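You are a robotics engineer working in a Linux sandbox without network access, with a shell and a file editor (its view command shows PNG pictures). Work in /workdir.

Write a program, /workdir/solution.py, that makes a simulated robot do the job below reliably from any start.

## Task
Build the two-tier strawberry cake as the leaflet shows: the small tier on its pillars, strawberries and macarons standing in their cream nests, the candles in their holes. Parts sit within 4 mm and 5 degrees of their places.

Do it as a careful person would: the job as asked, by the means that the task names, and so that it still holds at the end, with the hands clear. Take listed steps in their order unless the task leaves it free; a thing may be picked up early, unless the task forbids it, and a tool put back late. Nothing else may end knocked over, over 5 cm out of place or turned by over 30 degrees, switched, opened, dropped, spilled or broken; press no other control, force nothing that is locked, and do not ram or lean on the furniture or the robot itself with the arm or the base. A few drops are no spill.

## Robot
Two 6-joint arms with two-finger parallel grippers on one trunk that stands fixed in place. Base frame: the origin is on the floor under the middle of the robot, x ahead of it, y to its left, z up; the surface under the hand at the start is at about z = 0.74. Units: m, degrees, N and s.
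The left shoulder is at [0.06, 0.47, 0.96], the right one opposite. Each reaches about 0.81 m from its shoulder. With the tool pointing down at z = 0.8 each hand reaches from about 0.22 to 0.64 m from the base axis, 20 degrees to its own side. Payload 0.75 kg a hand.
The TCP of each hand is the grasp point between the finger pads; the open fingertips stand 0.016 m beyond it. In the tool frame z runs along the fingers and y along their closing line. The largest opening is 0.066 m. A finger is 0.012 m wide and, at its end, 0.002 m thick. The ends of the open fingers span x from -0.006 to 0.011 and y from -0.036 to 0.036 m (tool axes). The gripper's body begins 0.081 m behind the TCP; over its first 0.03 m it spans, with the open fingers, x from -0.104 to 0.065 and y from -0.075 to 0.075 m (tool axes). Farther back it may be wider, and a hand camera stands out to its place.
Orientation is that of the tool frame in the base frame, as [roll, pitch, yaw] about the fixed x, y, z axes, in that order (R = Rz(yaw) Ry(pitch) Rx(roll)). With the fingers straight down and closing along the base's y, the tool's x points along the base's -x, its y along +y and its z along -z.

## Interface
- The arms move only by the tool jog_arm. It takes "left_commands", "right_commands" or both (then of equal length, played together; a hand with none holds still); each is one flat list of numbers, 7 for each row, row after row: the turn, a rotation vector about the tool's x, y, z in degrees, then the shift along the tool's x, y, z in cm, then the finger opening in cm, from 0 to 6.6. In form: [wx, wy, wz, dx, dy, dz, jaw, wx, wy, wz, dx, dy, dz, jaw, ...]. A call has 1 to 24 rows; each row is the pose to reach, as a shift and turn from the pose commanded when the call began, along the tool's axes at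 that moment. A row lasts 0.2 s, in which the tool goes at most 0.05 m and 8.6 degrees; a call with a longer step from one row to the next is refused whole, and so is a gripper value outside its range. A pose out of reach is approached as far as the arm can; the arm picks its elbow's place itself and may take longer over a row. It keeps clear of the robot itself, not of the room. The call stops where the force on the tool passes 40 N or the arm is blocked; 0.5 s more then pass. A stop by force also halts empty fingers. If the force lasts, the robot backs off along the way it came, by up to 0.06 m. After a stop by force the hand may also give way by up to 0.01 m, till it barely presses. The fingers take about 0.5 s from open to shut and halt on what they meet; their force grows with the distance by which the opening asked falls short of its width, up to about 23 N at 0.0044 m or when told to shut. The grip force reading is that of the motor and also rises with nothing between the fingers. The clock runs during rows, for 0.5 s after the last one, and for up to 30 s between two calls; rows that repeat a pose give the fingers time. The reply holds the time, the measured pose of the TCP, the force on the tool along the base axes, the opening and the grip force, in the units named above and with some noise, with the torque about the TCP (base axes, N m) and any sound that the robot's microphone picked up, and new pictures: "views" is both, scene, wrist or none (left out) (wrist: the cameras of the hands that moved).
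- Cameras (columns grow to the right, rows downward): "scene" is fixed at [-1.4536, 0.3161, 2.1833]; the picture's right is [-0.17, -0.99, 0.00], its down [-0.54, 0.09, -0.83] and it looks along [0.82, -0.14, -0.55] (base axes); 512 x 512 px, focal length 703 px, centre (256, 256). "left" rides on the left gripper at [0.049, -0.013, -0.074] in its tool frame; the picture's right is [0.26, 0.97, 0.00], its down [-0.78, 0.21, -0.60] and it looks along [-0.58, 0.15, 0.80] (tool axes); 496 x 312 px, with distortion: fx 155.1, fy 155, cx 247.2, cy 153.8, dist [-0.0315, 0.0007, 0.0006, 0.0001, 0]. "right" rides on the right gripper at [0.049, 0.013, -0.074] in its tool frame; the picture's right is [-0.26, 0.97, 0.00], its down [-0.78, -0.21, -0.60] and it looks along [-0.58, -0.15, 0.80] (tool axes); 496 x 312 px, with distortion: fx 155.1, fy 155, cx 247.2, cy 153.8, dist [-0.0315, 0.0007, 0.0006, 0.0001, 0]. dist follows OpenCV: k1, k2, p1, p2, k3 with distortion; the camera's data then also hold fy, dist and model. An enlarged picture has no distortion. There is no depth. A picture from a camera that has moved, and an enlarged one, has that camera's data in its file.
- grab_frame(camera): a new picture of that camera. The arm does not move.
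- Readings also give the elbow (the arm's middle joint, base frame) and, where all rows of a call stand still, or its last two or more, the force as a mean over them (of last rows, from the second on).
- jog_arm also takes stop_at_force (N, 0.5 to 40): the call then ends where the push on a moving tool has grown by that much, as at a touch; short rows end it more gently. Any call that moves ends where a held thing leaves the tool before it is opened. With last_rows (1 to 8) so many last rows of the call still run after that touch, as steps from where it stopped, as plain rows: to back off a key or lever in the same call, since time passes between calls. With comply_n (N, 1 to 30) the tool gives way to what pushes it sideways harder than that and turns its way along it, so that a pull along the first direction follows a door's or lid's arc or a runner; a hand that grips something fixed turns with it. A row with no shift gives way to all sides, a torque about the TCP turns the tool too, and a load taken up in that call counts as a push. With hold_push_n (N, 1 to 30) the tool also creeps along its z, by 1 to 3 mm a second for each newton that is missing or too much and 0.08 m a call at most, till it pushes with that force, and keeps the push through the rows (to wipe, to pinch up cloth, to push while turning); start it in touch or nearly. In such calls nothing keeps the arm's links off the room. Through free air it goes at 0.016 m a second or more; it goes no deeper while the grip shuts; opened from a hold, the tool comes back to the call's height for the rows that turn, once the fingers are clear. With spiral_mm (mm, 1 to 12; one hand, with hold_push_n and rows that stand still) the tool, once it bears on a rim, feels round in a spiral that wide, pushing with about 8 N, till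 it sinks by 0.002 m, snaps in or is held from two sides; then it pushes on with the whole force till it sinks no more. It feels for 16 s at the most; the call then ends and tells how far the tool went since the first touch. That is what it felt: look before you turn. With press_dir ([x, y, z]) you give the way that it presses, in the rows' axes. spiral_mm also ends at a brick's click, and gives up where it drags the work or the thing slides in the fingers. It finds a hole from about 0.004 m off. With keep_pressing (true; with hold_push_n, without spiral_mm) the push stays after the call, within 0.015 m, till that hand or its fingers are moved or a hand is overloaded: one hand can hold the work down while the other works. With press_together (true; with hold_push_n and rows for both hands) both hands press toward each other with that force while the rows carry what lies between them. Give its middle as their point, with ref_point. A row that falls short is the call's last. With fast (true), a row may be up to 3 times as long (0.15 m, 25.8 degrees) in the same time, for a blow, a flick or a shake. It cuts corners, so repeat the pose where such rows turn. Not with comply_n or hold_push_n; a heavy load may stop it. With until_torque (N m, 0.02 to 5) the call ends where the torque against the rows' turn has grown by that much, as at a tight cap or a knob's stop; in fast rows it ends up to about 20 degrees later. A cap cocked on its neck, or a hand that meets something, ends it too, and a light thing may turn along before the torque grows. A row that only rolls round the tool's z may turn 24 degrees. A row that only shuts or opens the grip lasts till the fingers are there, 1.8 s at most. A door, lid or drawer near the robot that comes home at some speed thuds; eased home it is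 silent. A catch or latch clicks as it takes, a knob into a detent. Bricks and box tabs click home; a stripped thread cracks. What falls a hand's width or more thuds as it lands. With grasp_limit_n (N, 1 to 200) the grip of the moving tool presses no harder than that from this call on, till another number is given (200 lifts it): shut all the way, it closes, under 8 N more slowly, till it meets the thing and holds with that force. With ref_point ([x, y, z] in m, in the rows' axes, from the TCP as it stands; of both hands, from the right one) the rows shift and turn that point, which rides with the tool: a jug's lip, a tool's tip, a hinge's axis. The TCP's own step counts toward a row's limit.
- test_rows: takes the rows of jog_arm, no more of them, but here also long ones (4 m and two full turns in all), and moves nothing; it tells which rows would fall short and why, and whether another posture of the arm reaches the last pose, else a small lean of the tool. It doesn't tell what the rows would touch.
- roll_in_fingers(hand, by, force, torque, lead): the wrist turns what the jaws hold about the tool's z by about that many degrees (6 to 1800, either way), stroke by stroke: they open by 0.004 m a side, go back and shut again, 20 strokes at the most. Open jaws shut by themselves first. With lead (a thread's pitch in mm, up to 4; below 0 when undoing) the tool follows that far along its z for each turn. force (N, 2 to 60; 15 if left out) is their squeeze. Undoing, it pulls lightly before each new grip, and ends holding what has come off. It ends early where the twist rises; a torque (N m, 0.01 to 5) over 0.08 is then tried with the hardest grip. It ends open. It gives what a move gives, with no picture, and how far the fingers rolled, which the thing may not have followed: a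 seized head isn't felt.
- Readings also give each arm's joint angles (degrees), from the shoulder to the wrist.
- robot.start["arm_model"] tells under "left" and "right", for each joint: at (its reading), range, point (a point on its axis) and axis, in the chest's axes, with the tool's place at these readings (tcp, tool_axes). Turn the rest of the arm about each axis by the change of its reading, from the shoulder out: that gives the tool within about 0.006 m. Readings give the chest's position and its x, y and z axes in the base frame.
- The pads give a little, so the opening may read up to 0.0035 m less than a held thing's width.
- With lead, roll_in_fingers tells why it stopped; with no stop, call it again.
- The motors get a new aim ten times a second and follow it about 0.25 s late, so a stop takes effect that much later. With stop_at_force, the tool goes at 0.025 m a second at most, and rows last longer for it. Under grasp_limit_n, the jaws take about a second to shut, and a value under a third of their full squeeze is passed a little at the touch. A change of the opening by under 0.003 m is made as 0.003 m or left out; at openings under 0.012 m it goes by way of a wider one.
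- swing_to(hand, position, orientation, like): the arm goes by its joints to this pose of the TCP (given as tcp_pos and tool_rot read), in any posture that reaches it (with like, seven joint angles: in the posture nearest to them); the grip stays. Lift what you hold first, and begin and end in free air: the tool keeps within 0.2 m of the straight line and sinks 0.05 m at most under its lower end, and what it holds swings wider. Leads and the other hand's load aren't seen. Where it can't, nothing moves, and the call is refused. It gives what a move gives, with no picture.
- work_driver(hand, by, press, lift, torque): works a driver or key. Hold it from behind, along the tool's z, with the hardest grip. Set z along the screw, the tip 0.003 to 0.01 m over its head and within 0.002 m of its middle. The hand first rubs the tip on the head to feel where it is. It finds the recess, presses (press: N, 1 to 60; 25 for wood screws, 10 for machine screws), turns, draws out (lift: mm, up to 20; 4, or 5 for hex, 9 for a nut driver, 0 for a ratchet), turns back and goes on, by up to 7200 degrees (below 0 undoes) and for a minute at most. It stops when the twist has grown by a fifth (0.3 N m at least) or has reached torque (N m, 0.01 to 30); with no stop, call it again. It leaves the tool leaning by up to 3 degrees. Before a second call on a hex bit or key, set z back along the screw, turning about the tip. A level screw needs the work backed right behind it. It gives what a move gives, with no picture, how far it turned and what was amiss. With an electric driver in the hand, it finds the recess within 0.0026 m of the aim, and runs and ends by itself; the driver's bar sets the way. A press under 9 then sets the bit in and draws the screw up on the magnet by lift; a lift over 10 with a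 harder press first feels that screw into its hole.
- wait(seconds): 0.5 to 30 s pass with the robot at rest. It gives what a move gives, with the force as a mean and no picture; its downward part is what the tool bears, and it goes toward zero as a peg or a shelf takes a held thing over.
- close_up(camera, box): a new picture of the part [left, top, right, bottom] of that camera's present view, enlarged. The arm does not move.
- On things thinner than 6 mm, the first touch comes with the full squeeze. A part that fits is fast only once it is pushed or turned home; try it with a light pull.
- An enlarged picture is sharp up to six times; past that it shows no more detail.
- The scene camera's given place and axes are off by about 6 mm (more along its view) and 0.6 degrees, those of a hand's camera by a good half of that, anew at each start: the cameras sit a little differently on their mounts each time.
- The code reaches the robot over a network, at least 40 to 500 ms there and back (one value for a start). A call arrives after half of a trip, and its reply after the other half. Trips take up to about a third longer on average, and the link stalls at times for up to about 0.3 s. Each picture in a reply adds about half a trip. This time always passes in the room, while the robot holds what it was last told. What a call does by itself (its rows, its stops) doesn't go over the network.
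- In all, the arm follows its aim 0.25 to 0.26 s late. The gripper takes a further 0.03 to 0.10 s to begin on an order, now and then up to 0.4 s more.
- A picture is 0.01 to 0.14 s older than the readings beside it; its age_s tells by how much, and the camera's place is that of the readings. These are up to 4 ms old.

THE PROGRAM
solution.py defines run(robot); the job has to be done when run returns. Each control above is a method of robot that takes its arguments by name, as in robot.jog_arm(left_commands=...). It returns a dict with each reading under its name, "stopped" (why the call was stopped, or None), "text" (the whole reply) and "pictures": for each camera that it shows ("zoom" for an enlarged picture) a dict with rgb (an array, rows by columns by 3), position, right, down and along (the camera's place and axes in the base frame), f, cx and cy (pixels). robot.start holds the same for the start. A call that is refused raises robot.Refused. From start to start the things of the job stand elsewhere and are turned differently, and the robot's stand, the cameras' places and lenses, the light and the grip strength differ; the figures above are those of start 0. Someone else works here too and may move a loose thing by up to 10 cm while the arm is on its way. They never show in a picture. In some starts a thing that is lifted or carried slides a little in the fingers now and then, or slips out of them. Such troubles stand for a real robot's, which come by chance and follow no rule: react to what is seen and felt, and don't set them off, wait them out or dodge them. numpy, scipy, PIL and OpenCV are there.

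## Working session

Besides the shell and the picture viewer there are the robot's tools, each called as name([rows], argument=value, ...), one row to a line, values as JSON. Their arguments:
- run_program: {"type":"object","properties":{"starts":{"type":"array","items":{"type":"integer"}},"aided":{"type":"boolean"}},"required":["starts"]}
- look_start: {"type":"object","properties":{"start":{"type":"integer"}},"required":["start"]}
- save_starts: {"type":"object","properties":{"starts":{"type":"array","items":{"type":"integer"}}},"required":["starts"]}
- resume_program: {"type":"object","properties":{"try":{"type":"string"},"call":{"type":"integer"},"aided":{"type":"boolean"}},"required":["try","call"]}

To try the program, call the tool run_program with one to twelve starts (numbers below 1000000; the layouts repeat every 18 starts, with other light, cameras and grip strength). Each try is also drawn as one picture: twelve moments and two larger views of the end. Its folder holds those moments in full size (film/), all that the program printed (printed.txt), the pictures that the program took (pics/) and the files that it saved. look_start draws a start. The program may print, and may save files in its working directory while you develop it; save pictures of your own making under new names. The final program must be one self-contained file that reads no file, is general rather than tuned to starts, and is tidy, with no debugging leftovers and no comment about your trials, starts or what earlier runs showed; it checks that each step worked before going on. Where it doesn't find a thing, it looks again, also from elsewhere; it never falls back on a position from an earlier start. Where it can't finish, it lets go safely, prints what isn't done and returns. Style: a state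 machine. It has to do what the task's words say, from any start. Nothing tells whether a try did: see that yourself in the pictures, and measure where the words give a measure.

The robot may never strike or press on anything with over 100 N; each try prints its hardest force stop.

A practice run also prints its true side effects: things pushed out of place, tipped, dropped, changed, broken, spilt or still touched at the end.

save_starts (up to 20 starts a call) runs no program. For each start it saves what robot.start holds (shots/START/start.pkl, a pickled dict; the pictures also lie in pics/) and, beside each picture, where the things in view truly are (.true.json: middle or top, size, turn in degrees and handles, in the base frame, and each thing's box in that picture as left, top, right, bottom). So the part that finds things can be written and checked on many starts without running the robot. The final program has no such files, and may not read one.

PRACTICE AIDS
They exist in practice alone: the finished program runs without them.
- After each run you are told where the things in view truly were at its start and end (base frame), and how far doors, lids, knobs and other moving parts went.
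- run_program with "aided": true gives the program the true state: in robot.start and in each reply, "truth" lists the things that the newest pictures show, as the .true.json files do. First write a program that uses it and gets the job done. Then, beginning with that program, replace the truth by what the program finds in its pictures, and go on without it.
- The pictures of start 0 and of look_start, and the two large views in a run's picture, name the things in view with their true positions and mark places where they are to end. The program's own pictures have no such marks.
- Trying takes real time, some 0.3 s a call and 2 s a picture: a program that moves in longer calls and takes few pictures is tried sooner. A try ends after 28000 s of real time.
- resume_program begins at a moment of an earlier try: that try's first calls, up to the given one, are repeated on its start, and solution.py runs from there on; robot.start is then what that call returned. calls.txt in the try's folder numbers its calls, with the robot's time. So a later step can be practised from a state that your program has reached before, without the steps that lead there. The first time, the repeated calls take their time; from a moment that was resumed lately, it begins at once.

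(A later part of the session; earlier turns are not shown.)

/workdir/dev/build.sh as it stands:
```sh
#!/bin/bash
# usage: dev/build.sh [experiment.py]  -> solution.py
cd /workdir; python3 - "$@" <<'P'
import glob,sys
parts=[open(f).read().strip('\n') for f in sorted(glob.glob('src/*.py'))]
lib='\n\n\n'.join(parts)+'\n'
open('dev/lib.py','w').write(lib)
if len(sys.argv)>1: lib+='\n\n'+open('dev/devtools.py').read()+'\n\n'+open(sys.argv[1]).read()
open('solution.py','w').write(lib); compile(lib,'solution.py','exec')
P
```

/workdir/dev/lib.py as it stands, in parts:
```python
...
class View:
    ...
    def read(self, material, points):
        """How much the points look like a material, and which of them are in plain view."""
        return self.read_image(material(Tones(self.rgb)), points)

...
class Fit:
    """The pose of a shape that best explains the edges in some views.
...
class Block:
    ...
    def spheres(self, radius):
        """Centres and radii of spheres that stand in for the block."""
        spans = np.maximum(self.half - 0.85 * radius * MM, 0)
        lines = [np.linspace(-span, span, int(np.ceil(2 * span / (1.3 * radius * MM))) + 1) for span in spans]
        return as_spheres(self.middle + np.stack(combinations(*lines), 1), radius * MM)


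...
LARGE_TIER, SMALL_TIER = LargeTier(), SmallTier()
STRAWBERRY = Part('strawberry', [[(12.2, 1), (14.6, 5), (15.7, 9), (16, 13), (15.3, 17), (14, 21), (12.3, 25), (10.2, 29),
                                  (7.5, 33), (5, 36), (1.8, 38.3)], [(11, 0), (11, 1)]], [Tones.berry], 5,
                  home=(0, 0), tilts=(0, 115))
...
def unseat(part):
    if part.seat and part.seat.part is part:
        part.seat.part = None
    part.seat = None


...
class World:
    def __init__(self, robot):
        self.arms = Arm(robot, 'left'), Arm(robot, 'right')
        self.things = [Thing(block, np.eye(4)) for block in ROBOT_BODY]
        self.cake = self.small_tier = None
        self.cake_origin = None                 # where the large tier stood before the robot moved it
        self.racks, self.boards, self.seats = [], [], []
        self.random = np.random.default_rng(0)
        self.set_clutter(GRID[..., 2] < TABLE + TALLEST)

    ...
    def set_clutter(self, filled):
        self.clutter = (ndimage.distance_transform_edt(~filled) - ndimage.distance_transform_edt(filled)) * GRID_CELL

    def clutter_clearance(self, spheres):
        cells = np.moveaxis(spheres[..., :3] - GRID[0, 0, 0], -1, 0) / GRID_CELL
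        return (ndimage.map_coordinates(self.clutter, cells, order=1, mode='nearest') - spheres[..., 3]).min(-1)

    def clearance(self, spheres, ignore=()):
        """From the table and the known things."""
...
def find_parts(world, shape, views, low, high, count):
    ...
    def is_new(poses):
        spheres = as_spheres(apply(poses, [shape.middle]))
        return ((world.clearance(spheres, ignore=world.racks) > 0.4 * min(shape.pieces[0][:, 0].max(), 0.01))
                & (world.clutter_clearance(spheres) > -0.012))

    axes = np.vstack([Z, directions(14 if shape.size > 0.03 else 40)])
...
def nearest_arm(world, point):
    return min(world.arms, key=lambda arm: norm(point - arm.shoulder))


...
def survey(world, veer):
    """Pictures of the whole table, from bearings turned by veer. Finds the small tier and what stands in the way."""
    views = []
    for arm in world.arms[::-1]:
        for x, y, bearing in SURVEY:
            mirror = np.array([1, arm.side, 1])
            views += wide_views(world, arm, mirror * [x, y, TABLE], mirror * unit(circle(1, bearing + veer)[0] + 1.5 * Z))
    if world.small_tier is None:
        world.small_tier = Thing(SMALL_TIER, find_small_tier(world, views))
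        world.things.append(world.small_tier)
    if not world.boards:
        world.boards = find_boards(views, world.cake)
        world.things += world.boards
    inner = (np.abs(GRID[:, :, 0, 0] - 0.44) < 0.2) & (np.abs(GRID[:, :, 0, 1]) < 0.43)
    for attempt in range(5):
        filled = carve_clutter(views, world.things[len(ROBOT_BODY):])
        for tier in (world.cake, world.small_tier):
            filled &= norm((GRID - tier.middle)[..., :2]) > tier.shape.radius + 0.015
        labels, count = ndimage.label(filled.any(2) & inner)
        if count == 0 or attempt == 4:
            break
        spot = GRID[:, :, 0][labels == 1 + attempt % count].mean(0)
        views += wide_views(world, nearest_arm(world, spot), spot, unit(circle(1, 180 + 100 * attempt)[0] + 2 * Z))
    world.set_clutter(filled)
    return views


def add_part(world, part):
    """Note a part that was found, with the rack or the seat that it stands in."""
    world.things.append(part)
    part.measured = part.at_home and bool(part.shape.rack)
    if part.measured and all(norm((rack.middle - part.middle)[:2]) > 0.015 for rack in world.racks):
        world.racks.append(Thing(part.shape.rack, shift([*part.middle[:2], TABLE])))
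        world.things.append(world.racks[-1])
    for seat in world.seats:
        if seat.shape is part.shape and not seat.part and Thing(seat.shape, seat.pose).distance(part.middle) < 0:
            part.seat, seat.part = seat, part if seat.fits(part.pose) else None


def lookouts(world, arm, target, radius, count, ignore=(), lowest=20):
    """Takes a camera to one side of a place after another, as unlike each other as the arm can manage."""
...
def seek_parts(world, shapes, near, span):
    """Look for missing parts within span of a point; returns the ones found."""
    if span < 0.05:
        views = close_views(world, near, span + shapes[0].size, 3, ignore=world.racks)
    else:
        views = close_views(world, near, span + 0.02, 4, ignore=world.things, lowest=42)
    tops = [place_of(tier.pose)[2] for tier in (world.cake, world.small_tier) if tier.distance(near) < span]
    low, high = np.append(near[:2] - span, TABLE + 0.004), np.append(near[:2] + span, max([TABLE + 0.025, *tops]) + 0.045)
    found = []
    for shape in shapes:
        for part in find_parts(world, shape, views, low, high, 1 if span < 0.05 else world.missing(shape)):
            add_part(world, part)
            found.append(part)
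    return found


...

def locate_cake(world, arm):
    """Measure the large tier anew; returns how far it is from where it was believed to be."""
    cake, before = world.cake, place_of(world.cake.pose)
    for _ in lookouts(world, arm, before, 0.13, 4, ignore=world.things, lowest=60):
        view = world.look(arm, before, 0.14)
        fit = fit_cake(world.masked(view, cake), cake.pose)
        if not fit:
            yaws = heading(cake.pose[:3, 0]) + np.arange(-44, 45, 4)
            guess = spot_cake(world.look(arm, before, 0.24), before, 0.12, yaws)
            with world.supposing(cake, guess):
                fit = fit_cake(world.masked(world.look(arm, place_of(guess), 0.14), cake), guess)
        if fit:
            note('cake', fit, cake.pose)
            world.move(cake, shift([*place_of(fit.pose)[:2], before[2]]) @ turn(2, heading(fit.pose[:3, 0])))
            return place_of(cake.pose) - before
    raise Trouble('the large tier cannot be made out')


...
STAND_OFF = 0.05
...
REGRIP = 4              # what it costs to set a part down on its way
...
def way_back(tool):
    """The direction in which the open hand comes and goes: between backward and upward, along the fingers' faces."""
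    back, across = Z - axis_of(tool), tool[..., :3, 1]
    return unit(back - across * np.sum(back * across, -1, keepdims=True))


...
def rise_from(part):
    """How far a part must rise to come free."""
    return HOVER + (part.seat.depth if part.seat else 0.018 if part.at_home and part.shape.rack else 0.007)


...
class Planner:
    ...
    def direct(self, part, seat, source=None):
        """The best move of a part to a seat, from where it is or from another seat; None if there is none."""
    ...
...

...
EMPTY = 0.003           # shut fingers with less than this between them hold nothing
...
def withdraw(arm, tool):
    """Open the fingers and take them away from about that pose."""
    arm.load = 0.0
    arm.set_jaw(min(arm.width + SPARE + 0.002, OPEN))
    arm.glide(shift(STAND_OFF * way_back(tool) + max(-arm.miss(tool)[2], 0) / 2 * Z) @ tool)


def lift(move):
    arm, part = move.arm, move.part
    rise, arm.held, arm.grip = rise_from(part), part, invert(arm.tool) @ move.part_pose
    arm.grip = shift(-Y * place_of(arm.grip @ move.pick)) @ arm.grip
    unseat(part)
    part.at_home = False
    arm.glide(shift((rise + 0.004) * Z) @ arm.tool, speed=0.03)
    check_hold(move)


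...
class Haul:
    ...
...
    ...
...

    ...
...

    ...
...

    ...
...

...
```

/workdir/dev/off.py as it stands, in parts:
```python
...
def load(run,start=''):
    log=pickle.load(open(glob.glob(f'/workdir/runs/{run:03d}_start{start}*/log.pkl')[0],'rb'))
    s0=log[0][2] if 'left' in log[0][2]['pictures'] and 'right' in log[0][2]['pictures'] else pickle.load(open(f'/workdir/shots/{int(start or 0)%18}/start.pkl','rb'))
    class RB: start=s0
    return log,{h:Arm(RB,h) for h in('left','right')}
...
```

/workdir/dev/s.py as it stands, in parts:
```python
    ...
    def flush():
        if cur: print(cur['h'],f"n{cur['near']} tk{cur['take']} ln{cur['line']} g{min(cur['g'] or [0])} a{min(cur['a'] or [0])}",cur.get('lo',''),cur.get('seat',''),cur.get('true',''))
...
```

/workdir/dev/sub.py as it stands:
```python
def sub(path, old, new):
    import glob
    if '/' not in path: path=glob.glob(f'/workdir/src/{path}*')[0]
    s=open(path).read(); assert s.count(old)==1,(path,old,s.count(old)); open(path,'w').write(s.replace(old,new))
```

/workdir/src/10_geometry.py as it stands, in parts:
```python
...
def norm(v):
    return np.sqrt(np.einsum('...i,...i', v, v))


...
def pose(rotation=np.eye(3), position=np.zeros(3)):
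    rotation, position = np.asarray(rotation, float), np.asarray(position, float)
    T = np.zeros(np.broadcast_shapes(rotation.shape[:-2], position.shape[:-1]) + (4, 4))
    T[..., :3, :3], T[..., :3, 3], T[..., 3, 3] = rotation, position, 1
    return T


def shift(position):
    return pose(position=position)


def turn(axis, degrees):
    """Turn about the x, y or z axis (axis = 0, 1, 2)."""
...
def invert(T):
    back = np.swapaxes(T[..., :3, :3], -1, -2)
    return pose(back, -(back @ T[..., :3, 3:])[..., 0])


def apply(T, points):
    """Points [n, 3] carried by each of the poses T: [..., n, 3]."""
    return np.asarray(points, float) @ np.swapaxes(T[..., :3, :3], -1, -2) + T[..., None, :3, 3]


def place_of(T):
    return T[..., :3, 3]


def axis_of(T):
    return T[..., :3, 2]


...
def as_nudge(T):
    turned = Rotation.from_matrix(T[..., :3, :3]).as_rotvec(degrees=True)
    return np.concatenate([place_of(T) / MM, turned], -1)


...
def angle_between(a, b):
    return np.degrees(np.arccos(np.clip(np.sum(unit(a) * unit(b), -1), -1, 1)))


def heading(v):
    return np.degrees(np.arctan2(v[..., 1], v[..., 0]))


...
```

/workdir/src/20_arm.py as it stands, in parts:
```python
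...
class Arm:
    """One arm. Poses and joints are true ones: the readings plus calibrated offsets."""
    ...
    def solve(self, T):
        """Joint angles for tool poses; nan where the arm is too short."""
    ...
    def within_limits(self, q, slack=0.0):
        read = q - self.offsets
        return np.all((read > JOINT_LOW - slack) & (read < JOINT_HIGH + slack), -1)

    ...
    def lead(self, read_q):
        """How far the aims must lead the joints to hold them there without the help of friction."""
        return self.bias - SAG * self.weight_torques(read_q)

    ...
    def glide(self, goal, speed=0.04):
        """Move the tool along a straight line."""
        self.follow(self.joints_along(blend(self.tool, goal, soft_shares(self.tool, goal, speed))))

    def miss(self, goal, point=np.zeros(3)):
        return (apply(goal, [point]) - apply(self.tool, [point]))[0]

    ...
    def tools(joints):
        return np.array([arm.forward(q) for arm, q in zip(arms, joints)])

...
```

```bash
        raise Trouble(f'the {move.part.shape.name} has slipped in the {move.arm.name} hand')


def measure_grip(world, arm, tool, views, tier):
    """Fit the held part, which may have slid or swung in the plane of the fingers' faces."""
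    part = arm.held
    part.pose = tool @ arm.grip
    views = [world.masked(view, part, tier) for view in views]

    def fit_from(slide):
        frame = tool @ nudge(slide)
        return Fit(part.shape, frame @ arm.grip, views, (3, 0.8, 3, 2, 3, 1.2), reach=4, slop=(0.3, 0.1), frame=frame)

    fit = fit_from(np.zeros(6))
    if fit.support < 0.65:
        x, z, swing = combinations((-6, 0, 6), (-6, 0, 6), (-24, -12, 0, 12, 24))
        other = max((fit_from(slide) for slide in np.column_stack([x, 0 * x, z, 0 * x, swing, 0 * x])),
                    key=lambda fit: fit.support)
        fit = other if other.support > fit.support + 0.1 else fit
    note('grip', fit, part.pose, tool)
    if fit.support < 0.45 or fit.matched[-1] < 10:
        raise Trouble(f'the {part.shape.name} cannot be made out in the {arm.name} hand')
    part.pose, arm.grip = fit.pose, invert(tool) @ fit.pose


def placing(world, arm, seat, near, insist=0.5):
    """The tool pose that puts the part, as it is held now, into a seat, and its cost; best like the pose near."""
    tools = seat.pose @ turn(2, np.arange(0, 360, 1.5)) @ invert(arm.grip)
    costs = insist * norm(as_nudge(invert(near) @ tools)[:, 3:]) + stance_costs(
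        world, arm, Thing(seat.shape, seat.pose), tools, np.full(len(tools), arm.width), seat.depth + HOVER, (arm.held,))
    return tools[np.argmin(costs)], costs.min()


def aim_at_seat(world, move, near):
    goal, cost = placing(world, move.arm, move.seat, near)
    if cost == np.inf:
        raise Trouble(f'the {move.part.shape.name} cannot be set down there as it is held')
    return goal


def divert(world, move):
    """Send a held part to the place on the table, or the free seat like its own, where it is easiest to set down."""
    arm, options = move.arm, []
    nests = [seat for seat in world.seats if seat.shape is move.part.shape and seat.tier is move.seat.tier
             and not seat.part and seat is not move.seat]
    for stage in table_stages(world, move.part) + nests:
        options.append((*placing(world, arm, stage, arm.tool, insist=0.02), stage))
    tool, cost, stage = min(options, key=lambda option: option[1], default=(None, np.inf, None))
    if cost == np.inf:
        raise Trouble(f'there is no place to set the {move.part.shape.name} down')
    move.seat, move.place, move.width = stage, invert(stage.pose) @ tool, arm.width


def bring_over(world, move):
    """Take the held part over its seat; returns the arm's postures there."""
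    arm, seat = move.arm, move.seat
    move.goal = aim_at_seat(world, move, seat.pose @ move.place)
    steps = np.array([(seat.depth + HOVER) * Z, 0 * Z, STAND_OFF * way_back(move.goal)])
    postures = arm.solve(shift(steps) @ move.goal)
    above = arm.solve(shift(steps[0] + 0.015 * Z) @ move.goal)
    world.make_way(arm, postures)
    world.travel(arm, above if arm.within_limits(above) else postures[0])
    check_hold(move)
    arm.held.pose = arm.tool @ arm.grip
    return postures


def post_observer(world, arm, seat, postures):
    """Put the other hand's camera where it sees the seat from the side, across the view of the working hand."""
    other, points = world.other(arm), seat.entry + np.outer([0.008, 0.012 + 0.5 * seat.shape.top], Z)
    own = unit(place_of(arm.forward(postures[0]) @ arm.mount) - points[0])
    hand = body_spheres(arm, postures[:1], arm.width)[0]
    before = unit(place_of(other.tool @ other.mount) - points[0])

    def cost(q, side):
        return (np.abs(side @ own) + np.abs(side[:, 2] - 0.45) + norm(q - other.q) / 500 + awkwardness(q) / 10
                + seat.setbacks * 0.3 * (angle_between(side, before) < 20))

    def allowed(q, sight):
        free = (norm(sight[:, :14, None] - hand[:, :3]) - hand[:, 3]).min((1, 2)) > 0.004
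        return free & world.apart(other, q, postures)

    world.post(other, points, (0.16, 0.3), cost, lowest=12, ignore=(arm.held, seat.tier), allowed=allowed)


def line_up(world, move):
    """Bring the part's foot over the seat, measuring anew after each move."""
    arm, seat, part = move.arm, move.seat, move.part
    for attempt in range(7):
        part.pose = arm.tool @ arm.grip
        views = [anchored_view(world, camera, seat, part) for camera in (arm, world.other(arm))]
        tool = views[0].camera @ invert(arm.mount)
        measure_grip(world, arm, tool, views, seat.tier)
        error = arm.tool @ invert(tool)
        move.goal = error @ aim_at_seat(world, move, invert(error) @ move.goal)
        foot = apply(invert(move.goal) @ error, [seat.entry - seat.depth * Z])[0]
        miss = arm.miss(move.goal, foot)
        lean = angle_between(axis_of(part.pose), axis_of(seat.pose))
        note('line', miss / MM, lean)
        if norm(miss[:2]) < (0.8 + 0.15 * attempt) * MM and lean < 1.5 + 0.3 * attempt and arm.is_primed(-Z):
            return
        hover = shift((seat.depth + 0.008) * Z) @ move.goal
        if norm(miss[:2]) > 0.003 or abs(miss[2] + seat.depth + 0.008) > 0.004:
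            arm.glide(hover)
        arm.settle(hover, point=foot, within=0.6 * MM)
        check_hold(move)
    raise Trouble(f'the {part.shape.name} could not be lined up with its seat')


def lower(move):
    """Sink the part, in short steps while it enters, so that it never presses hard on a rim."""
    arm, seat, short = move.arm, move.seat, 0
    for _ in range(12):
        left = -arm.miss(move.goal)[2]
        inside = seat.depth - left
        if left < 0.0012 or short > 0.004 and inside > 0.003:
            return
        if short > 0.004:
            raise Trouble(f'the {seat.shape.name} does not go into its seat')
        step = min(left + 0.0007, max(-inside, 0) + (0.016 if inside > 0.008 else 0.0055))
        short = max(short, 0) + arm.advance(-step * Z)
        note('lower', step / MM, short / MM, arm.miss(move.goal) / MM)


def set_on_table(move):
    move.arm.glide(shift(0.012 * Z) @ move.goal)
    move.arm.glide(shift(0.001 * Z) @ move.goal, speed=0.02)


def let_go(move):
    arm, part, seat = move.arm, move.part, move.seat
    part.pose, arm.held = seat.pose, None
    part.seat, part.measured = seat if seat.tier else None, bool(seat.tier)
    withdraw(arm, move.goal)
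E
python3 - <<'E'
import sys; sys.path.insert(0,'/workdir/dev')
from sub import sub
sub('55','''        self.part = None                        # the part that sits in it as it should
''','''        self.part = None                        # the part that sits in it as it should
        self.setbacks = 0
''')
sub('60','''def find_small_tier(world, views):
''','''def find_small_tier(world, views):
    """Its pose on the table."""
''')
sub('60','''                return Thing(SMALL_TIER, fit.pose)
            places = places[norm(places - places[0]) > 0.03]
''','''                return fit.pose
            places = places[norm(places - places[0]) > 0.03]
    raise Trouble('the small tier is nowhere to be seen')
''')
sub('50',"fit.matched.sum() > 80","fit.matched.sum() > 60")
s=open('/workdir/src/85_hauling.py').read()
a=s.index('class Haul'); b=s.index('def passing')
s=s[:a]+'''SMALL_TIER_MASS = 0.24
LEEWAY = 0.042          # how far from where it stood the large tier is left


class Haul:
    """One hand or both move a tier through some poses; to a seat, or along the table."""

    def __init__(self, tier, way, holds):
        self.tier, self.way, self.holds = tier, way, holds
        self.cost = sum(hold.cost for hold in holds)
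        self.seat = None
        self.aim = way[0]                       # the pose that the hands are told to give the tier
        self.tools = {}                         # each tool's pose in the tier's frame

    def lead(self, aim, speed=0.04, learn=0.0):
        way = passing([self.aim, aim], speed)
        follow({arm: arm.joints_along(way @ tool) for arm, tool in self.tools.items()}, learn=learn)
        self.aim = aim
        for hold in self.holds:
            check_hold(hold)

    def felt(self, corrections=np.eye(4)):
        """The tier's pose as the hands' poses tell it."""
        now, own = corrections @ [arm.tool for arm in self.tools], np.array(list(self.tools.values()))
        if len(own) == 1:
            return now[0] @ invert(own[0])
        now, own = (frame_along(ends[1] - ends[0], ends.mean(0)) for ends in (place_of(now), place_of(own)))
        return now @ invert(own)


'''+s[b:]
s=s.replace('''    return plan_haul(world, world.small_tier, carrying_way(world.small_tier.pose, seat), world.arms)
''','''    haul = plan_haul(world, world.small_tier, carrying_way(world.small_tier.pose, seat), world.arms)
    if haul:
        haul.seat = seat
    return haul
''')
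a=s.index('def take_tier')
s=s[:a]+'''def plan_small_tier(world, seat, fussy):
    """Carry the small tier to its seat, or slide it first. If it can't face as the leaflet shows, it faces backward."""
    for _ in range(2):
        carry = plan_carry(world, seat)
        slide = cost_of(carry) > fussy and not world.small_tier.seat and plan_slide(world, seat)
        if carry or slide:
            return min(carry, slide, key=cost_of)
        seat.local = seat.local @ turn(2, 180)


def plan_room(world, seat):
    """Slide the large tier so that the hands find room to bring the small one."""
    cake = world.cake
    for offset in LEEWAY * circle(8)[[0, 1, 7, 2, 6, 3, 5, 4]]:
        goal = shift(world.cake_origin + offset - place_of(cake.pose)) @ cake.pose
        if strain(world, [seat], goal[None])[0] < 5 and slides_freely(world, cake, [cake.pose, goal]):
            with world.supposing(cake, goal):
                helps = plan_small_tier(world, seat, np.inf)
            haul = helps and plan_haul(world, cake, [cake.pose, goal], world.arms)
            if haul:
                return haul


def take_tier(world, haul):
    for arm in world.arms:
        world.travel(arm, PARK)
    for hold in haul.holds:
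        come_near(world, hold)
    for hold in haul.holds:
        close_on(hold)
        haul.tools[hold.arm] = invert(hold.part_pose @ invert(hold.part.pose) @ haul.tier.pose) @ hold.arm.tool
    haul.tools = {arm: shift(place_of(own)) @ pose((invert(haul.tier.pose) @ arm.tool)[:3, :3]) for arm, own in haul.tools.items()}
    haul.aim = haul.felt() if len(haul.holds) == 2 else haul.tier.pose


def slide_tier(world, haul):
    """The small tier is eased up a little. The large one drags, so each leg of its way makes up for the last one's lag."""
    if haul.tier is world.small_tier:
        for goal in haul.way[1:]:
            haul.lead(shift(MM * Z) @ goal)
    else:
        for goal in blend(*haul.way, np.array([0.35, 0.7, 1])):
            lag = as_nudge(invert(haul.felt()) @ haul.aim) * [1, 1, 0, 0, 0, 1]
            haul.lead(goal @ nudge(np.clip(lag, -10, 10)))


def carry_tier(haul):
    unseat(haul.tier)
    for arm in haul.tools:
        arm.load = SMALL_TIER_MASS / 2
    for goal in haul.way[1:3]:
        haul.lead(goal, learn=0.3)
    haul.lead(shift((haul.seat.depth + 0.006) * Z) @ haul.seat.pose, learn=0.4)


def sight_tier(world, haul):
    """Measure the hands against the large tier and, where a camera looks over it, the small tier in the hands."""
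    tier, corrections, views = haul.tier, [], []
    tier.pose = haul.felt()
    for arm in haul.tools:
        try:
            corrections.append(anchor(world, arm, world.cake, place_of(arm.tool) - 0.06 * Z))
        except Astray:
            corrections.append(np.eye(4))
        if place_of(arm.tool @ arm.mount)[2] > place_of(tier.pose)[2] + 0.025:
            views.append(world.look(arm, place_of(tier.pose), 0.07))
            views[-1].camera = corrections[-1] @ views[-1].camera
    if views:
        fit = Fit(SMALL_TIER, haul.felt(corrections), views, (3, 1, 3, 3, 1.5, 0.7), reach=5, slop=(0.2, 0.1),
                  frame=haul.felt(corrections))
        note('held tier', fit, haul.felt(corrections))
        if fit.support > 0.6:
            return np.array(corrections), invert(haul.felt(corrections)) @ shift(place_of(fit.pose)) @ pose(haul.felt(corrections)[:3, :3])
    return np.array(corrections), np.eye(4)


def seat_tier(world, haul):
    """Line the sockets up with the pillars and let the tier down; if it rests on their tops, try a little to each side."""
    seat = haul.seat
    corrections, slid = sight_tier(world, haul)
    for offset in np.vstack([0 * Z, 0.0022 * circle(6), 0.004 * circle(8, 20)]):
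        hover = shift(offset + (seat.depth + 0.005) * Z) @ seat.pose
        for attempt in range(4):
            felt = haul.felt(corrections) @ slid
            miss = as_nudge(invert(hover) @ felt)
            note('tier line', miss)
            if np.all(np.abs(miss) < np.array([0.8, 0.8, 2, 9, 1.2, 0.8]) * (1 + attempt / 4)):
                break
            aim = hover @ invert(felt) @ haul.aim
            haul.lead(shift([-0.009, 0, 0.008]) @ aim)
            haul.lead(aim)
        above = haul.aim
        haul.lead(shift(-(0.0105 + miss[2] * MM) * Z) @ above)
        height = place_of(haul.felt(corrections) @ slid)[2] - place_of(seat.pose)[2]
        note('tier down', height / MM, as_nudge(invert(hover) @ haul.felt(corrections) @ slid))
        if height < seat.depth - 0.003:
            haul.lead(shift(-(height + 0.001) * Z) @ haul.aim)
            break
        haul.lead(shift([-0.009, 0, 0.008]) @ above)
        haul.lead(above)
    else:
        haul.lead(shift(-0.006 * Z) @ haul.aim)
    haul.tier.seat = seat


def leave_tier(world, haul):
    felt = haul.felt()
    world.move(haul.tier, shift(place_of(felt)) @ turn(2, heading(felt[:3, 0])) if haul.tier is world.small_tier else
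               shift([*place_of(felt)[:2], place_of(haul.tier.pose)[2]]) @ turn(2, heading(felt[:3, 0])))
    for arm in haul.tools:
        arm.load = 0.0
        arm.relax()
    for arm in haul.tools:
        withdraw(arm, arm.tool)
    haul.tools = {}
'''
open('/workdir/src/85_hauling.py','w').write(s)
E
cat > src/90_builder.py <<'E'
# ---------------------------------------------------------------------------
# The state machine
# ---------------------------------------------------------------------------

MOST_TROUBLES = 45
MOST_MOVES = 8          # for one seat
MOST_HAULS = 12


def leaflet(cake, small_tier):
    """The seats of each step, in the leaflet's order."""
    on_edge = shift(MACARON.radius * Z) @ turn(1, 90)
    return [[Seat(PILLAR, cake, hole @ shift(-0.05 * Z), 0.05) for hole in HOLES],
            [Seat(STRAWBERRY, cake, nest, NEST_HEIGHT) for nest in ROUND_NESTS],
            [Seat(MACARON, cake, nest @ on_edge, NEST_HEIGHT) for nest in SQUARE_NESTS],
            [Seat(SMALL_TIER, cake, shift(0.105 * Z) @ turn(2, -90), 0.01)],
            [Seat(STRAWBERRY, small_tier, np.eye(4), NEST_HEIGHT)],
            [Seat(CANDLE, small_tier, hole, -CANDLE.foot) for hole in CANDLE_HOLES]]


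class Builder:
    """Each state is a method that does one thing and returns the next state. Trouble leads to 'recover'."""

    def __init__(self, robot):
        self.world = World(robot)
        self.steps = []
        self.move = self.haul = None            # what the hands are at
        self.trouble = None
        self.spots = []                         # where to look for missing parts, the likeliest first
        self.doubts = set()                     # tiers that must be measured anew
        self.inspected = True                   # nothing has happened to the cake since it was last looked over
        self.failures = []                      # tool poses at which a move went wrong
        self.counts = Counter()

    def run(self):
        state = self.calibrate
        while state:
            try:
                note('STATE', self, state.__name__)
                state = state()
            except (Trouble, self.world.arms[0].robot.Refused) as trouble:
                print(f'{state.__name__}: {trouble}')
                note('TROUBLE', state.__name__, trouble)
                self.trouble = trouble
                state = self.recover if self.count('troubles') <= MOST_TROUBLES else self.finish

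    def count(self, what):
        self.counts[what] += 1
        return self.counts[what]

    # Getting to know the table

    def calibrate(self):
        world = self.world
        world.cake = Thing(LARGE_TIER, calibrate(world))
        world.cake_origin = place_of(world.cake.pose)
        world.things.append(world.cake)
        return self.survey

    def survey(self):
        world = self.world
        views = survey(world, veer=70 * (self.count('surveys') - 1))
        self.steps = self.steps or leaflet(world.cake, world.small_tier)
        world.seats = sum(self.steps, [])
        for shape in PARTS:
            for part in find_parts(world, shape, views, *BENCH, world.missing(shape)):
                add_part(world, part)
        self.spots = [np.mean([part.middle for part in world.parts(shape)], 0) for shape in PARTS
                      if 0 < world.missing(shape) < shape.count and shape.rack]
        return self.choose

    def search(self):
        """Look for missing parts where they were last, then all over the table, then survey it anew."""
        world = self.world
        if not self.spots:
            sweep = self.count('sweeps')
            if sweep > 4:
                print('parts are missing')
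                return self.finish
            if sweep % 2:
                return self.survey
            self.spots = list(lattice((0.3, -0.44, TABLE), (0.68, 0.44, TABLE), 0.18).reshape(-1, 3))
        seek_parts(world, [shape for shape in PARTS if world.missing(shape)], self.spots.pop(0), 0.13)
        return self.choose

    def lose(self, part):
        """A part is not where it was: it will be sought round there."""
        self.world.forget(part)
        spot = np.append(part.middle[:2], TABLE + 0.02)
        self.spots = [spot, spot, *(spot + 0.13 * circle(4))]

    def examine(self):
        part = self.move.part
        self.move = None
        self.lose(part)
        for found in seek_parts(self.world, [part.shape], part.middle, 0.025):
            found.measured = True
        return self.choose

    def locate(self):
        """Measure the tiers that are in doubt."""
        world, tier = self.world, self.world.small_tier
        if world.cake in self.doubts:
            free = [arm for arm in world.arms if not arm.held]
            moved = locate_cake(world, min(free, key=lambda arm: norm(world.cake.middle - arm.shoulder)))
            world.cake_origin = world.cake_origin + moved * (norm(moved) > 0.02)
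            self.doubts.remove(world.cake)
        if tier in self.doubts:
            if tier.seat:
                check_seat(world, tier, [])
            else:
                locate_small_tier(world)
            self.doubts.remove(tier)
        return self.carry if self.move else self.choose

    def inspect(self):
        inspect_cake(self.world)
        self.inspected = True
        return self.choose

    # Deciding what to do next

    def choose(self):
        world = self.world
        self.move = self.haul = None
        if self.doubts:
            return self.locate
        if any(world.missing(shape) for shape in PARTS):
            return self.search
        step = next((step for step in self.steps if not all(seat.part for seat in step)), None)
        if step and step[0].shape is SMALL_TIER:
            return self.choose_haul
        if step:
            return self.choose_move(step)
        return self.finish if self.inspected else self.inspect

    def choose_move(self, step):
        world, shape = self.world, step[0].shape
        loose = [part for part in world.parts(shape) if not (part.seat and part.seat.part is part)]
        supplier = nearest_arm(world, np.mean([part.middle for part in loose], 0))
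        step = sorted(step, key=lambda seat: -norm(place_of(seat.pose) - supplier.shoulder))
        free = [seat for seat in step if not seat.part]
        shiftable = shape is not PILLAR and not world.small_tier.seat and self.counts['hauls'] < MOST_HAULS
        if shiftable and strain(world, free, world.cake.pose[None])[0] > 2:
            self.haul = plan_shift(world, free, np.inf)
            if self.haul:
                return self.take_tier
        planner = Planner(world, self.failures)
        for seat in free:
            handed_on = [later.part for later in step[step.index(seat):] if later.part]
            self.move = plan_filling(planner, seat, loose, handed_on, [other for other in free if other is not seat])
            if self.move and self.counts[seat] < MOST_MOVES:
                self.counts[seat] += self.move.part.measured
                return self.reach if self.move.part.measured else self.examine
        self.move = None
        return self.dead_end(f'no way to set a {shape.name} into its seat')

    def choose_haul(self):
        world, seat = self.world, self.steps[3][0]
        if self.counts['hauls'] >= MOST_HAULS:
            return self.dead_end('the small tier could not be set on its pillars')
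        self.haul = not world.small_tier.seat and self.counts['hauls'] < MOST_HAULS / 2 and plan_shift(world, [seat], LEEWAY)
        if not self.haul and not self.inspected:
            return self.inspect
        self.haul = self.haul or plan_small_tier(world, seat, 6 + 2 * self.counts['hauls']) or plan_room(world, seat)
        return self.take_tier if self.haul else self.dead_end('no way to bring the small tier')

    def dead_end(self, reason):
        """Look at everything anew before giving up."""
        print(reason)
        if self.count('dead ends') > 3:
            return self.finish
        for part in [part for shape in PARTS for part in self.world.parts(shape) if not part.seat]:
            self.world.forget(part)
        self.doubts = {self.world.cake, self.world.small_tier}
        return self.survey

    # One part

    def reach(self):
        self.world.make_way(self.move.arm, self.move.postures)
        come_near(self.world, self.move)
        return self.grasp

    def grasp(self):
        close_on(self.move)
        lift(self.move)
        return self.carry

    def carry(self):
        move = self.move
        postures = bring_over(self.world, move)
        if not move.seat.tier:
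            set_on_table(move)
            return self.release
        post_observer(self.world, move.arm, move.seat, postures)
        return self.insert

    def insert(self):
        self.inspected = False
        line_up(self.world, self.move)
        lower(self.move)
        return self.release

    def release(self):
        let_go(self.move)
        return self.check if self.move.seat.tier else self.choose

    def check(self):
        world, move = self.world, self.move
        if not check_seat(world, move.part, [anchored_view(world, arm, move.seat, move.part) for arm in world.arms]):
            print(f'a {move.part.shape.name} does not sit well')
            self.failures.append(move.goal)
        return self.choose

    # A tier

    def take_tier(self):
        self.count('hauls')
        take_tier(self.world, self.haul)
        self.inspected = self.inspected and self.haul.tier is not self.world.cake and not self.haul.seat
        return self.carry_tier if self.haul.seat else self.slide_tier

    def slide_tier(self):
        slide_tier(self.world, self.haul)
        return self.leave_tier

    def carry_tier(self):
        carry_tier(self.haul)
        seat_tier(self.world, self.haul)
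        return self.leave_tier

    def leave_tier(self):
        haul, self.haul = self.haul, None
        self.doubts |= {haul.tier, self.world.cake} if haul.seat else {haul.tier}
        leave_tier(self.world, haul)
        return self.choose

    # When something went wrong, and the end

    def recover(self):
        world, move, haul = self.world, self.move, self.haul
        astray = getattr(self.trouble, 'thing', None)
        self.trouble = None
        if not self.steps:
            return self.survey if world.cake else self.calibrate
        if astray in (world.cake, world.small_tier):
            self.doubts |= {astray, world.cake} if astray.seat else {astray}
        if haul:
            self.doubts |= {haul.tier}
            if len(haul.tools) == len(haul.holds):
                return self.leave_tier
            self.haul = None
        if move and move.arm.held:
            return self.recover_held
        self.move = None
        if move and not astray:
            self.failures.append(move.goal if move.goal is not None else move.part_pose @ move.pick)
        if astray is world.small_tier and astray.seat and self.count('small tier astray') > 2:
            unseat(astray)
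        if astray and isinstance(astray.shape, Part) and not (haul and astray.seat):
            self.lose(astray)
        for arm in world.arms:
            back_off(world, arm)
        return self.choose

    def recover_held(self):
        """Try the same seat again, then set the part down elsewhere. If it has dropped, it will be sought."""
        world, move = self.world, self.move
        arm, part = move.arm, move.part
        arm.set_jaw(0)
        part.pose = arm.tool @ arm.grip
        if arm.width < EMPTY:
            print(f'a {part.shape.name} has dropped')
            arm.held, self.move, self.inspected = None, None, False
            self.lose(part)
            back_off(world, arm)
            return self.choose
        move.width = arm.width
        setbacks = self.count(move)
        move.seat.setbacks += 1
        if setbacks > 6:
            return self.finish
        raise_clear(world, arm)
        if setbacks > 2:
            self.failures.append(move.seat.pose @ move.place)
            divert(world, move)
        return self.locate if self.doubts else self.carry

    def finish(self):
        """Let go of everything, take the hands clear and tell what is left undone."""
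        for arm in self.world.arms:
            for action in (put_down, back_off, lambda world, arm: world.travel(arm, PARK)):
                try:
                    action(self.world, arm)
                except (Trouble, arm.robot.Refused) as trouble:
                    print(f'finish: {trouble}')
        undone = Counter(seat.shape.name for seat in self.world.seats if not seat.part)
        if undone or not self.steps or not self.inspected:
            print('Not done:', ', '.join(f'{count} x {name}' for name, count in undone.items()) or 'the cake is unchecked')
        else:
            print('The cake is built.')


def run(robot):
    Builder(robot).run()
E
python3 - <<'E'
import sys; sys.path.insert(0,'/workdir/dev')
from sub import sub
sub('50','''                    cake, misfits = calibration.solve(cake)
    return cake, misfits
''','''                    cake, misfits = calibration.solve(cake)
                    note('cal', np.percentile(misfits, [50, 100]))
    return cake
''')
sub('50','''    calibration = Calibration(world.arms)
''','''    calibration = Calibration(world.arms)
    for arm in world.arms:
        arm.renew_aim()
''')
s=open('/workdir/src/70_planning.py').read()
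s+='''

def plan_filling(planner, seat, loose, handed_on, other_seats):
    """The next move toward filling a seat. Parts on the cake or in the way of the tiers are used up first."""
    cake = planner.world.cake

    def best(moves):
        return min(filter(None, moves), default=None, key=lambda move: (
            move.cost - 20 * max(0.35 - norm(move.part.middle[:2] - [0.35, cake.middle[1] - 0.05]), 0)
            - 8 * (cake.distance(move.part.middle) < 0.05)))

    move = best(planner.direct(part, seat) for part in loose + handed_on)
    for stages in (lambda part: other_seats, lambda part: other_seats + table_stages(planner.world, part)):
        if cost_of(move) > 2 * REGRIP and not (move and move.part in handed_on):
            move = best([move, *(planner.staged(part, seat, stages(part)) for part in loose)])
    return move
'''
open('/workdir/src/70_planning.py','w').write(s)
s=open('/workdir/src/80_handling.py').read()
s+='''

def raise_clear(world, arm):
    """Lift what a hand holds out of whatever it is in."""
    if world.clearance(body_spheres(arm, arm.q), ignore=(arm.held,)) < 0.006:
        arm.glide(shift(0.025 * Z) @ arm.tool, speed=0.03)


def back_off(world, arm):
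    """Take an empty hand away from whatever it is at."""
    if arm.jaw == 0 or world.clearance(body_spheres(arm, arm.q)) < 0.012:
        withdraw(arm, arm.tool)


def put_down(world, arm):
    """Lower what a hand still holds onto a free spot of the table, however it is held, and let go."""
    if arm.held:
        spots = [place_of(stage.pose) for stage in table_stages(world, arm.held)]
        foot = apply(arm.tool @ arm.grip, arm.held.shape.skin)[:, 2].min()
        tools = shift(np.reshape(spots, (-1, 3)) - [*place_of(arm.tool)[:2], foot - 0.005]) @ arm.tool
        q = arm.solve(shift(0.04 * Z) @ tools)
        for posture, tool in zip(q[arm.within_limits(q)][:1], tools[arm.within_limits(q)]):
            world.travel(arm, posture)
            arm.glide(tool)
        arm.held = None
'''
open('/workdir/src/80_handling.py','w').write(s)
sub('55','''        for thing in self.things:
            if thing not in ignore and not any(arm.held is thing for arm in self.arms):''','''        for thing in self.things:
            if thing not in ignore and all(arm.held is not thing for arm in self.arms):''')
E
dev/build.sh; cd dev; python3 -c "
from lib import *
print(STRAWBERRY.rests[:2], CANDLE.rests[0])"
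```

```text
[[[ 1.          0.          0.          0.        ]
  [ 0.          1.          0.          0.        ]
  [ 0.          0.          1.          0.        ]
  [ 0.          0.          0.          1.        ]]

 [[-0.42261826  0.          0.90630779 -0.01735579]
  [ 0.          1.          0.          0.        ]
  [-0.90630779  0.         -0.42261826  0.02171304]
  [ 0.          0.          0.          1.        ]]] [[-0.05233596  0.          0.99862953 -0.02346779]
 [ 0.          1.          0.          0.        ]
 [-0.99862953  0.         -0.05233596  0.00746143]
 [ 0.          0.          0.          1.        ]]
```

```bash
cd /workdir; df -h . | tail -1; free -g | head -2; du -sh runs; ls runs/038_start0; python3 - <<'E'
import sys; sys.path.insert(0,'/workdir/dev')
from sub import sub
sub('80','''def lift(move):
    arm, part = move.arm, move.part
    rise, arm.held, arm.grip = rise_from(part), part, invert(arm.tool) @ move.part_pose
    arm.grip = shift(-Y * place_of(arm.grip @ move.pick)) @ arm.grip
''','''def grip_of(move):
    """The pose of a part in the hand that has just shut on it."""
    grip = invert(move.arm.tool) @ move.part_pose
    return shift(-Y * place_of(grip @ move.pick)) @ grip


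def lift(move):
    arm, part = move.arm, move.part
    rise, arm.held, arm.grip = rise_from(part), part, grip_of(move)
''')
sub('80','''    arm.glide(shift(STAND_OFF * way_back(tool) + max(-arm.miss(tool)[2], 0) / 2 * Z) @ tool)
''','''    backward = np.array([way_back(tool), -axis_of(tool), Z])
    goals = shift(np.vstack([STAND_OFF * backward, STAND_OFF / 2 * backward]) + max(-arm.miss(tool)[2], 0) / 2 * Z) @ tool
    for goal in goals[arm.within_limits(arm.solve(goals), slack=2)][:1]:
        arm.glide(goal)
''')
sub('80','''    part.seat, part.measured = seat if seat.tier else None, bool(seat.tier)
''','''    part.measured = bool(seat.tier)
    if seat.tier:
        part.seat, seat.part = seat, part
''')
sub('85','''        haul.tools[hold.arm] = invert(hold.part_pose @ invert(hold.part.pose) @ haul.tier.pose) @ hold.arm.tool
    haul.tools = {arm: shift(place_of(own)) @ pose((invert(haul.tier.pose) @ arm.tool)[:3, :3]) for arm, own in haul.tools.items()}
    haul.aim = haul.felt() if len(haul.holds) == 2 else haul.tier.pose
''','''        haul.tools[hold.arm] = invert(grip_of(hold) @ invert(hold.part.pose) @ haul.tier.pose)
    haul.aim = haul.felt()
''')
sub('85','''    if views:
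        fit = Fit(SMALL_TIER, haul.felt(corrections), views, (3, 1, 3, 3, 1.5, 0.7), reach=5, slop=(0.2, 0.1),
                  frame=haul.felt(corrections))
        note('held tier', fit, haul.felt(corrections))
        if fit.support > 0.6:
            return np.array(corrections), invert(haul.felt(corrections)) @ shift(place_of(fit.pose)) @ pose(haul.felt(corrections)[:3, :3])
    return np.array(corrections), np.eye(4)
''','''    felt = haul.felt(np.array(corrections))
    fit = Fit(SMALL_TIER, felt, views, (3, 0.7, 3, 2, 1.5, 0.5), reach=5, slop=(0.2, 0.1), frame=felt @ shift(-0.035 * Z))
    note('held tier', fit, felt, felt)
    return np.array(corrections), invert(felt) @ fit.pose if fit.support > 0.6 else np.eye(4)
''')
sub('85','''            miss = as_nudge(invert(hover) @ felt)
''','''            miss = as_nudge(invert(hover @ sockets) @ felt @ sockets)
''')
sub('85','''    seat = haul.seat
    corrections''','''    seat, sockets = haul.seat, shift(SMALL_TIER.foot * Z)
    corrections''')
sub('85','''    felt = haul.felt()
    world.move(haul.tier, shift(place_of(felt)) @ turn(2, heading(felt[:3, 0])) if haul.tier is world.small_tier else
               shift([*place_of(felt)[:2], place_of(haul.tier.pose)[2]]) @ turn(2, heading(felt[:3, 0])))
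''','''    felt = haul.felt()
    height = place_of(felt if haul.seat else haul.tier.pose)[2]
    world.move(haul.tier, shift([*place_of(felt)[:2], height]) @ turn(2, heading(felt[:3, 0])))
''')
sub('85','''def carry_tier(haul):
    unseat(haul.tier)
    for arm in haul.tools:
        arm.load = SMALL_TIER_MASS / 2
    for goal in haul.way[1:3]:
        haul.lead(goal, learn=0.3)
    haul.lead(shift((haul.seat.depth + 0.006) * Z) @ haul.seat.pose, learn=0.4)
''','''def carry_tier(haul, goal):
    """Up, across and down to a goal."""
    unseat(haul.tier)
    for arm in haul.tools:
        arm.load = SMALL_TIER_MASS / 2
    for T in (haul.aim, goal):
        haul.lead(shift((place_of(haul.way[1]) - place_of(T)) * Z) @ T, learn=0.3)
    haul.lead(goal, learn=0.4)
''')
sub('85','''        self.aim = aim
        for hold''','''        self.aim = aim
        for hold''')
sub('90','''        carry_tier(self.haul)
        seat_tier(self.world, self.haul)
        return self.leave_tier
''','''        carry_tier(self.haul, shift((self.haul.seat.depth + 0.006) * Z) @ self.haul.seat.pose)
        seat_tier(self.world, self.haul)
        return self.leave_tier

    def return_tier(self):
        """Set the small tier back where it was taken."""
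        self.haul.holds, self.haul.aim = [], self.haul.felt()
        carry_tier(self.haul, self.haul.way[0])
        return self.leave_tier
''')
sub('90','''            self.doubts |= {haul.tier}
            if len(haul.tools) == len(haul.holds):
                return self.leave_tier
''','''            self.doubts |= {haul.tier}
            if haul.seat and len(haul.tools) == 2 and self.count(haul) < 3 and any(arm.width > EMPTY for arm in world.arms):
                return self.return_tier
            if len(haul.tools) >= len(haul.holds):
                return self.leave_tier
''')
sub('65','''    return min(world.arms, key=lambda arm: norm(point - arm.shoulder))
''','''    """The nearest arm whose hand is free."""
    return min(world.arms, key=lambda arm: (arm.held is not None, norm(point - arm.shoulder)))
''')
sub('65','''def locate_cake(world, arm):''','''def locate_cake(world):''')
sub('65','''    cake, before = world.cake, place_of(world.cake.pose)
    for _ in lookouts(world, arm, before''','''    cake, before = world.cake, place_of(world.cake.pose)
    for arm in lookouts(world, nearest_arm(world, before), before''')
sub('90','''            free = [arm for arm in world.arms if not arm.held]
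            moved = locate_cake(world, min(free, key=lambda arm: norm(world.cake.middle - arm.shoulder)))
''','''            moved = locate_cake(world)
''')
sub('90','''        self.lose(part)
        for found in seek_parts(self.world, [part.shape], part.middle, 0.025):
            found.measured = True
''','''        self.lose(part)
        for found in seek_parts(self.world, [part.shape], part.middle, 0.025):
            found.measured = True
            return self.choose
        self.world.phantoms.append(part.middle)
''')
sub('55','''        self.racks, self.boards, self.seats = [], [], []
''','''        self.racks, self.boards, self.seats = [], [], []
        self.phantoms = []                      # places where a closer look did not find the part that was thought to be there
''')
sub('60','''        return ((world.clearance(spheres, ignore=world.racks) > 0.4 * min(shape.pieces[0][:, 0].max(), 0.01))
                & (world.clutter_clearance(spheres) > -0.012))
''','''        letdowns = np.sum(norm(spheres[..., :3] - np.reshape(world.phantoms, (-1, 3))) < 0.015, -1)
        return ((world.clearance(spheres, ignore=world.racks) > 0.4 * min(shape.pieces[0][:, 0].max(), 0.01))
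                & (world.clutter_clearance(spheres) > -0.012) & (letdowns < 2))
''')
sub('90','''                state = self.recover if self.count('troubles') <= MOST_TROUBLES else self.finish
''','''                self.count('troubles')
                state = self.recover
            if state and (self.count('states') > MOST_STATES or self.counts['troubles'] > MOST_TROUBLES):
                state = self.finish
''')
sub('90','MOST_TROUBLES = 45\n','MOST_STATES = 600\nMOST_TROUBLES = 45\n')
sub('70','''    move = best(planner.direct(part, seat) for part in loose + handed_on)
''','''    moves = [planner.direct(part, seat) for part in loose + handed_on]
    for move in filter(None, moves[len(loose):]):
        move.cost += REGRIP
    move = best(moves)
''')
sub('65','''    world.set_clutter(filled)
    return views''','''    world.set_clutter(filled)
    note('views', views)
    return views''')
sub('65','''    found = []
    for shape in shapes:''','''    note('views', views)
    found = []
    for shape in shapes:''')
sub('65','''    world.things.append(part)
    part.measured''','''    note('found', part)
    world.things.append(part)
    part.measured''')
E
cat > dev/devtools.py <<'E'
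import pickle, time, traceback, io, os, glob
np.set_printoptions(precision=1,suppress=True,linewidth=200)
LOG=open('dbg.txt','w'); PK=open('log.pkl','wb'); RB=None; RESUME=None; STOP=None; SAVED={}
def dbg(*a): print(*a,file=LOG,flush=True)
def keep(*x): pickle.dump(x,PK); PK.flush()
def pack(v):
    if id(v.rgb) not in SAVED: SAVED.clear(); SAVED[id(v.rgb)]=(v.rgb,cv2.imencode('.jpg',np.uint8(np.clip(v.rgb*150,0,255)),[cv2.IMWRITE_JPEG_QUALITY,98,cv2.IMWRITE_JPEG_SAMPLING_FACTOR,cv2.IMWRITE_JPEG_SAMPLING_FACTOR_444])[1])
    return dict(rgb=SAVED[id(v.rgb)][1],clear=cv2.imencode('.png',v.clear)[1],f=v.f,centre=v.centre,camera=v.camera)
def mm(p): return '(%d,%d,%d)'%tuple(np.round(np.asarray(p)*1000))
def D(T): return '(%d,%d,%d°)'%(T[0,3]*1000,T[1,3]*1000,heading(T[:3,0]))
def true_error(w,part):
    T=truth(RB.truth,'small' if part.shape is SMALL_TIER else part.shape.name); tier=part.seat.tier
    c=truth(RB.truth,'large' if tier is w.cake else 'small')
    if T and c:
        base=np.array(c[0]['centre'])+(.035 if tier is w.cake else .027)*Z
        want=base+apply(part.seat.pose,[part.shape.middle])[0]-place_of(tier.pose)
        t=min(T,key=lambda t:norm(t['centre']-want)); dbg('   TRUE',(t['centre']-want)*1000,t.get('tilt'),(t['yaw']-c[0]['yaw']+45)%90-45 if part.shape is SMALL_TIER else '')
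def note(what,*a):
    n=RB.calls if RB else 0
    if what=='STATE':
        b,name=a; w=b.world; m=b.move; h=b.haul; t=RB.last.get('time_s')
        if name=='choose':
            checkpoint(b,str(n))
            if STOP and STOP(b): raise SystemExit
            if m and m.part.seat and m.part in w.things: true_error(w,m.part)
        elif name=='reach': dbg(f'MOVE [{n}] t{t:.0f}',m.part.shape.name,m.arm.name,'c%.1f'%m.cost,mm(m.part.middle),'->',mm(m.seat.entry),'tilt %d/%d'%(angle_between(axis_of(m.part_pose@m.pick),-Z),angle_between(axis_of(m.seat.pose@m.place),-Z)),'' if m.seat.tier else 'STAGE')
        elif name=='take_tier': dbg(f'HAUL [{n}] t{t:.0f}',h.tier.shape.name,'c%.1f'%h.cost,*[D(T) for T in h.way],'seat' if h.seat else '',[(x.arm.name,round(angle_between(axis_of(x.part_pose@x.pick),-Z))) for x in h.holds])
        elif name not in('grasp','carry','insert','release','check','slide_tier','carry_tier','leave_tier'): dbg(f'>{name} [{n}] t{t:.0f}')
        if name=='finish':
            for p in w.things:
                if p.seat and RB.truth: true_error(w,p)
    elif what=='views': keep('views',n,[pack(v) for v in a[0]])
    elif what=='found':
        p=a[0]; T=truth(RB.truth0+list(RB.truth),p.shape.name); dbg(f' [{n}] found',p.shape.name,mm(p.middle),'home' if p.at_home else 'tilt %d'%angle_between(axis_of(p.pose),Z),'err %d'%(min(norm(t['centre']-p.middle) for t in T)*1000) if T else '')
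    elif what=='TROUBLE': dbg(f'TROUBLE [{n}]',*a,[f'{f.name}' for f in traceback.extract_tb(a[1].__traceback__)][1:])
    elif a and isinstance(a[0],Fit):
        f=a[0]; fr=a[2] if len(a)>2 else shift(apply(a[1],[f.shape.middle])[0]); d=as_nudge(invert(fr)@f.pose@invert(a[1])@fr)
        dbg(f' [{n}]',what,'sup %.2f'%f.support,f.shown.astype(int),f.matched.astype(int),d.round(1))
        keep('fit',n,what,f.shape.name,f.pose,a[1],[pack(v) for v in f.views])
    else: dbg(f' [{n}]',what,*[np.round(x,4) if isinstance(x,float) else x for x in a if not(isinstance(x,np.ndarray) and x.ndim>1)])
_fi=Fit.__init__
def _init(s,shape,guess,views,*a,**k): _fi(s,shape,guess,views,*a,**k); s.shape=shape; s.views=views
Fit.__init__=_init
class Rec:
    def __init__(s,robot):
        s.r=robot; s.T={}; s.start=robot.start; s.Refused=robot.Refused; s.last=robot.start; s.calls=0; s.truth=[]; s.truth0=list(robot.start.get('truth',[]))
    def __getattr__(s,n):
        def f(**k):
            t=time.time(); s.calls+=1; r=getattr(s.r,n)(**k); s.T[n]=s.T.get(n,0)+np.array([1,time.time()-t])
            keep('call',s.calls,n,k,{x:y for x,y in r.items() if x!='pictures'})
            if 'time_s' in r: s.last=r
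            if r.get('truth'): s.truth=r['truth']
            if r.get('stopped') or any(x in r['text'].lower() for x in ('thud','click','crack','heard','sound')): dbg('   !!',s.calls,n,r.get('stopped'),[l for l in r['text'].split('\n') if any(x in l.lower() for x in ('thud','click','crack','heard','sound'))])
            return r
        return f
def _ids():
    G=globals(); ids={id(v):k for k,v in G.items() if isinstance(v,(Solid,Block,Rec)) or (isinstance(v,type) and v.__module__==Arm.__module__)}
    ids.update({id(p.rack):k+'.rack' for k,p in G.items() if isinstance(p,Part) and p.rack}); return ids
def checkpoint(obj,name):
    ids=_ids(); import gzip
    class P(pickle.Pickler):
        def persistent_id(s,o): return ids.get(id(o))
    tr,obj.trouble=obj.trouble,None
    with gzip.open(f'cp_{name}.pkl','wb',1) as f: P(f).dump((RB.calls,obj))
    obj.trouble=tr
def restore(path):
    import gzip
    class U(pickle.Unpickler):
        def persistent_load(s,k): return eval(k,globals())
    RB.calls,obj=U((gzip.open if open(path,'rb').read(2)==b'\x1f\x8b' else open)(path,'rb')).load(); return obj
def truth(r,name): return [t for t in r if name in t['name']]
def run(robot):
    global RB
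    RB=rb=Rec(robot); t0=time.time()
    try:
        if robot.start['time_s']>5:
            b=RESUME(rb) if callable(RESUME) else next(restore(p) for p,t in RESUME if abs(t-robot.start['time_s'])<.6)
            cal=Builder.calibrate; Builder.calibrate=lambda s:setattr(Builder,'calibrate',cal) or s.choose
        else: b=Builder(rb)
        b.run()
    except SystemExit: pass
    except Exception: dbg(traceback.format_exc()); print(traceback.format_exc()[-200:])
    dbg('real',round(time.time()-t0),'cpu',round(time.process_time()),'sim',rb.last.get('time_s'),rb.T); LOG.close()
E
cat > dev/e4.py <<'E'
def RESUME(rb):
    w=restore('/workdir/runs/027_start0/cp_strawberry.pkl'); b=Builder.__new__(Builder); W=World; 
    globals()['World']=lambda r:w; b.__init__(rb); globals()['World']=W
    w.cake_origin=place_of(w.cake.pose); w.phantoms=[]; b.steps=leaflet(w.cake,w.small_tier); w.seats=sum(b.steps,[]); w.small_tier.at_home=False
    for a in w.arms: a.load=0.
    for p in w.things:
        if p.seat: p.seat=min((s for s in w.seats if s.shape is p.shape),key=lambda s:norm(place_of(s.pose)-place_of(p.pose))); p.seat.part=p
        p.measured=p.shape is not STRAWBERRY
    return b
E
echo > dev/e0.py; dev/build.sh dev/e4.py
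```

```text
/dev/vda        252G  3.8G   78G   5% /
               total        used        free      shared  buff/cache   available
Mem:               3           0           3           0           0           3
2.4G	runs
calls.txt
cp_hover.pkl
cp_shifted.pkl
cp_slid.pkl
cp_tier.pkl
dbg.txt
film
film.png
log.pkl
pics
printed.txt
solution.py
```

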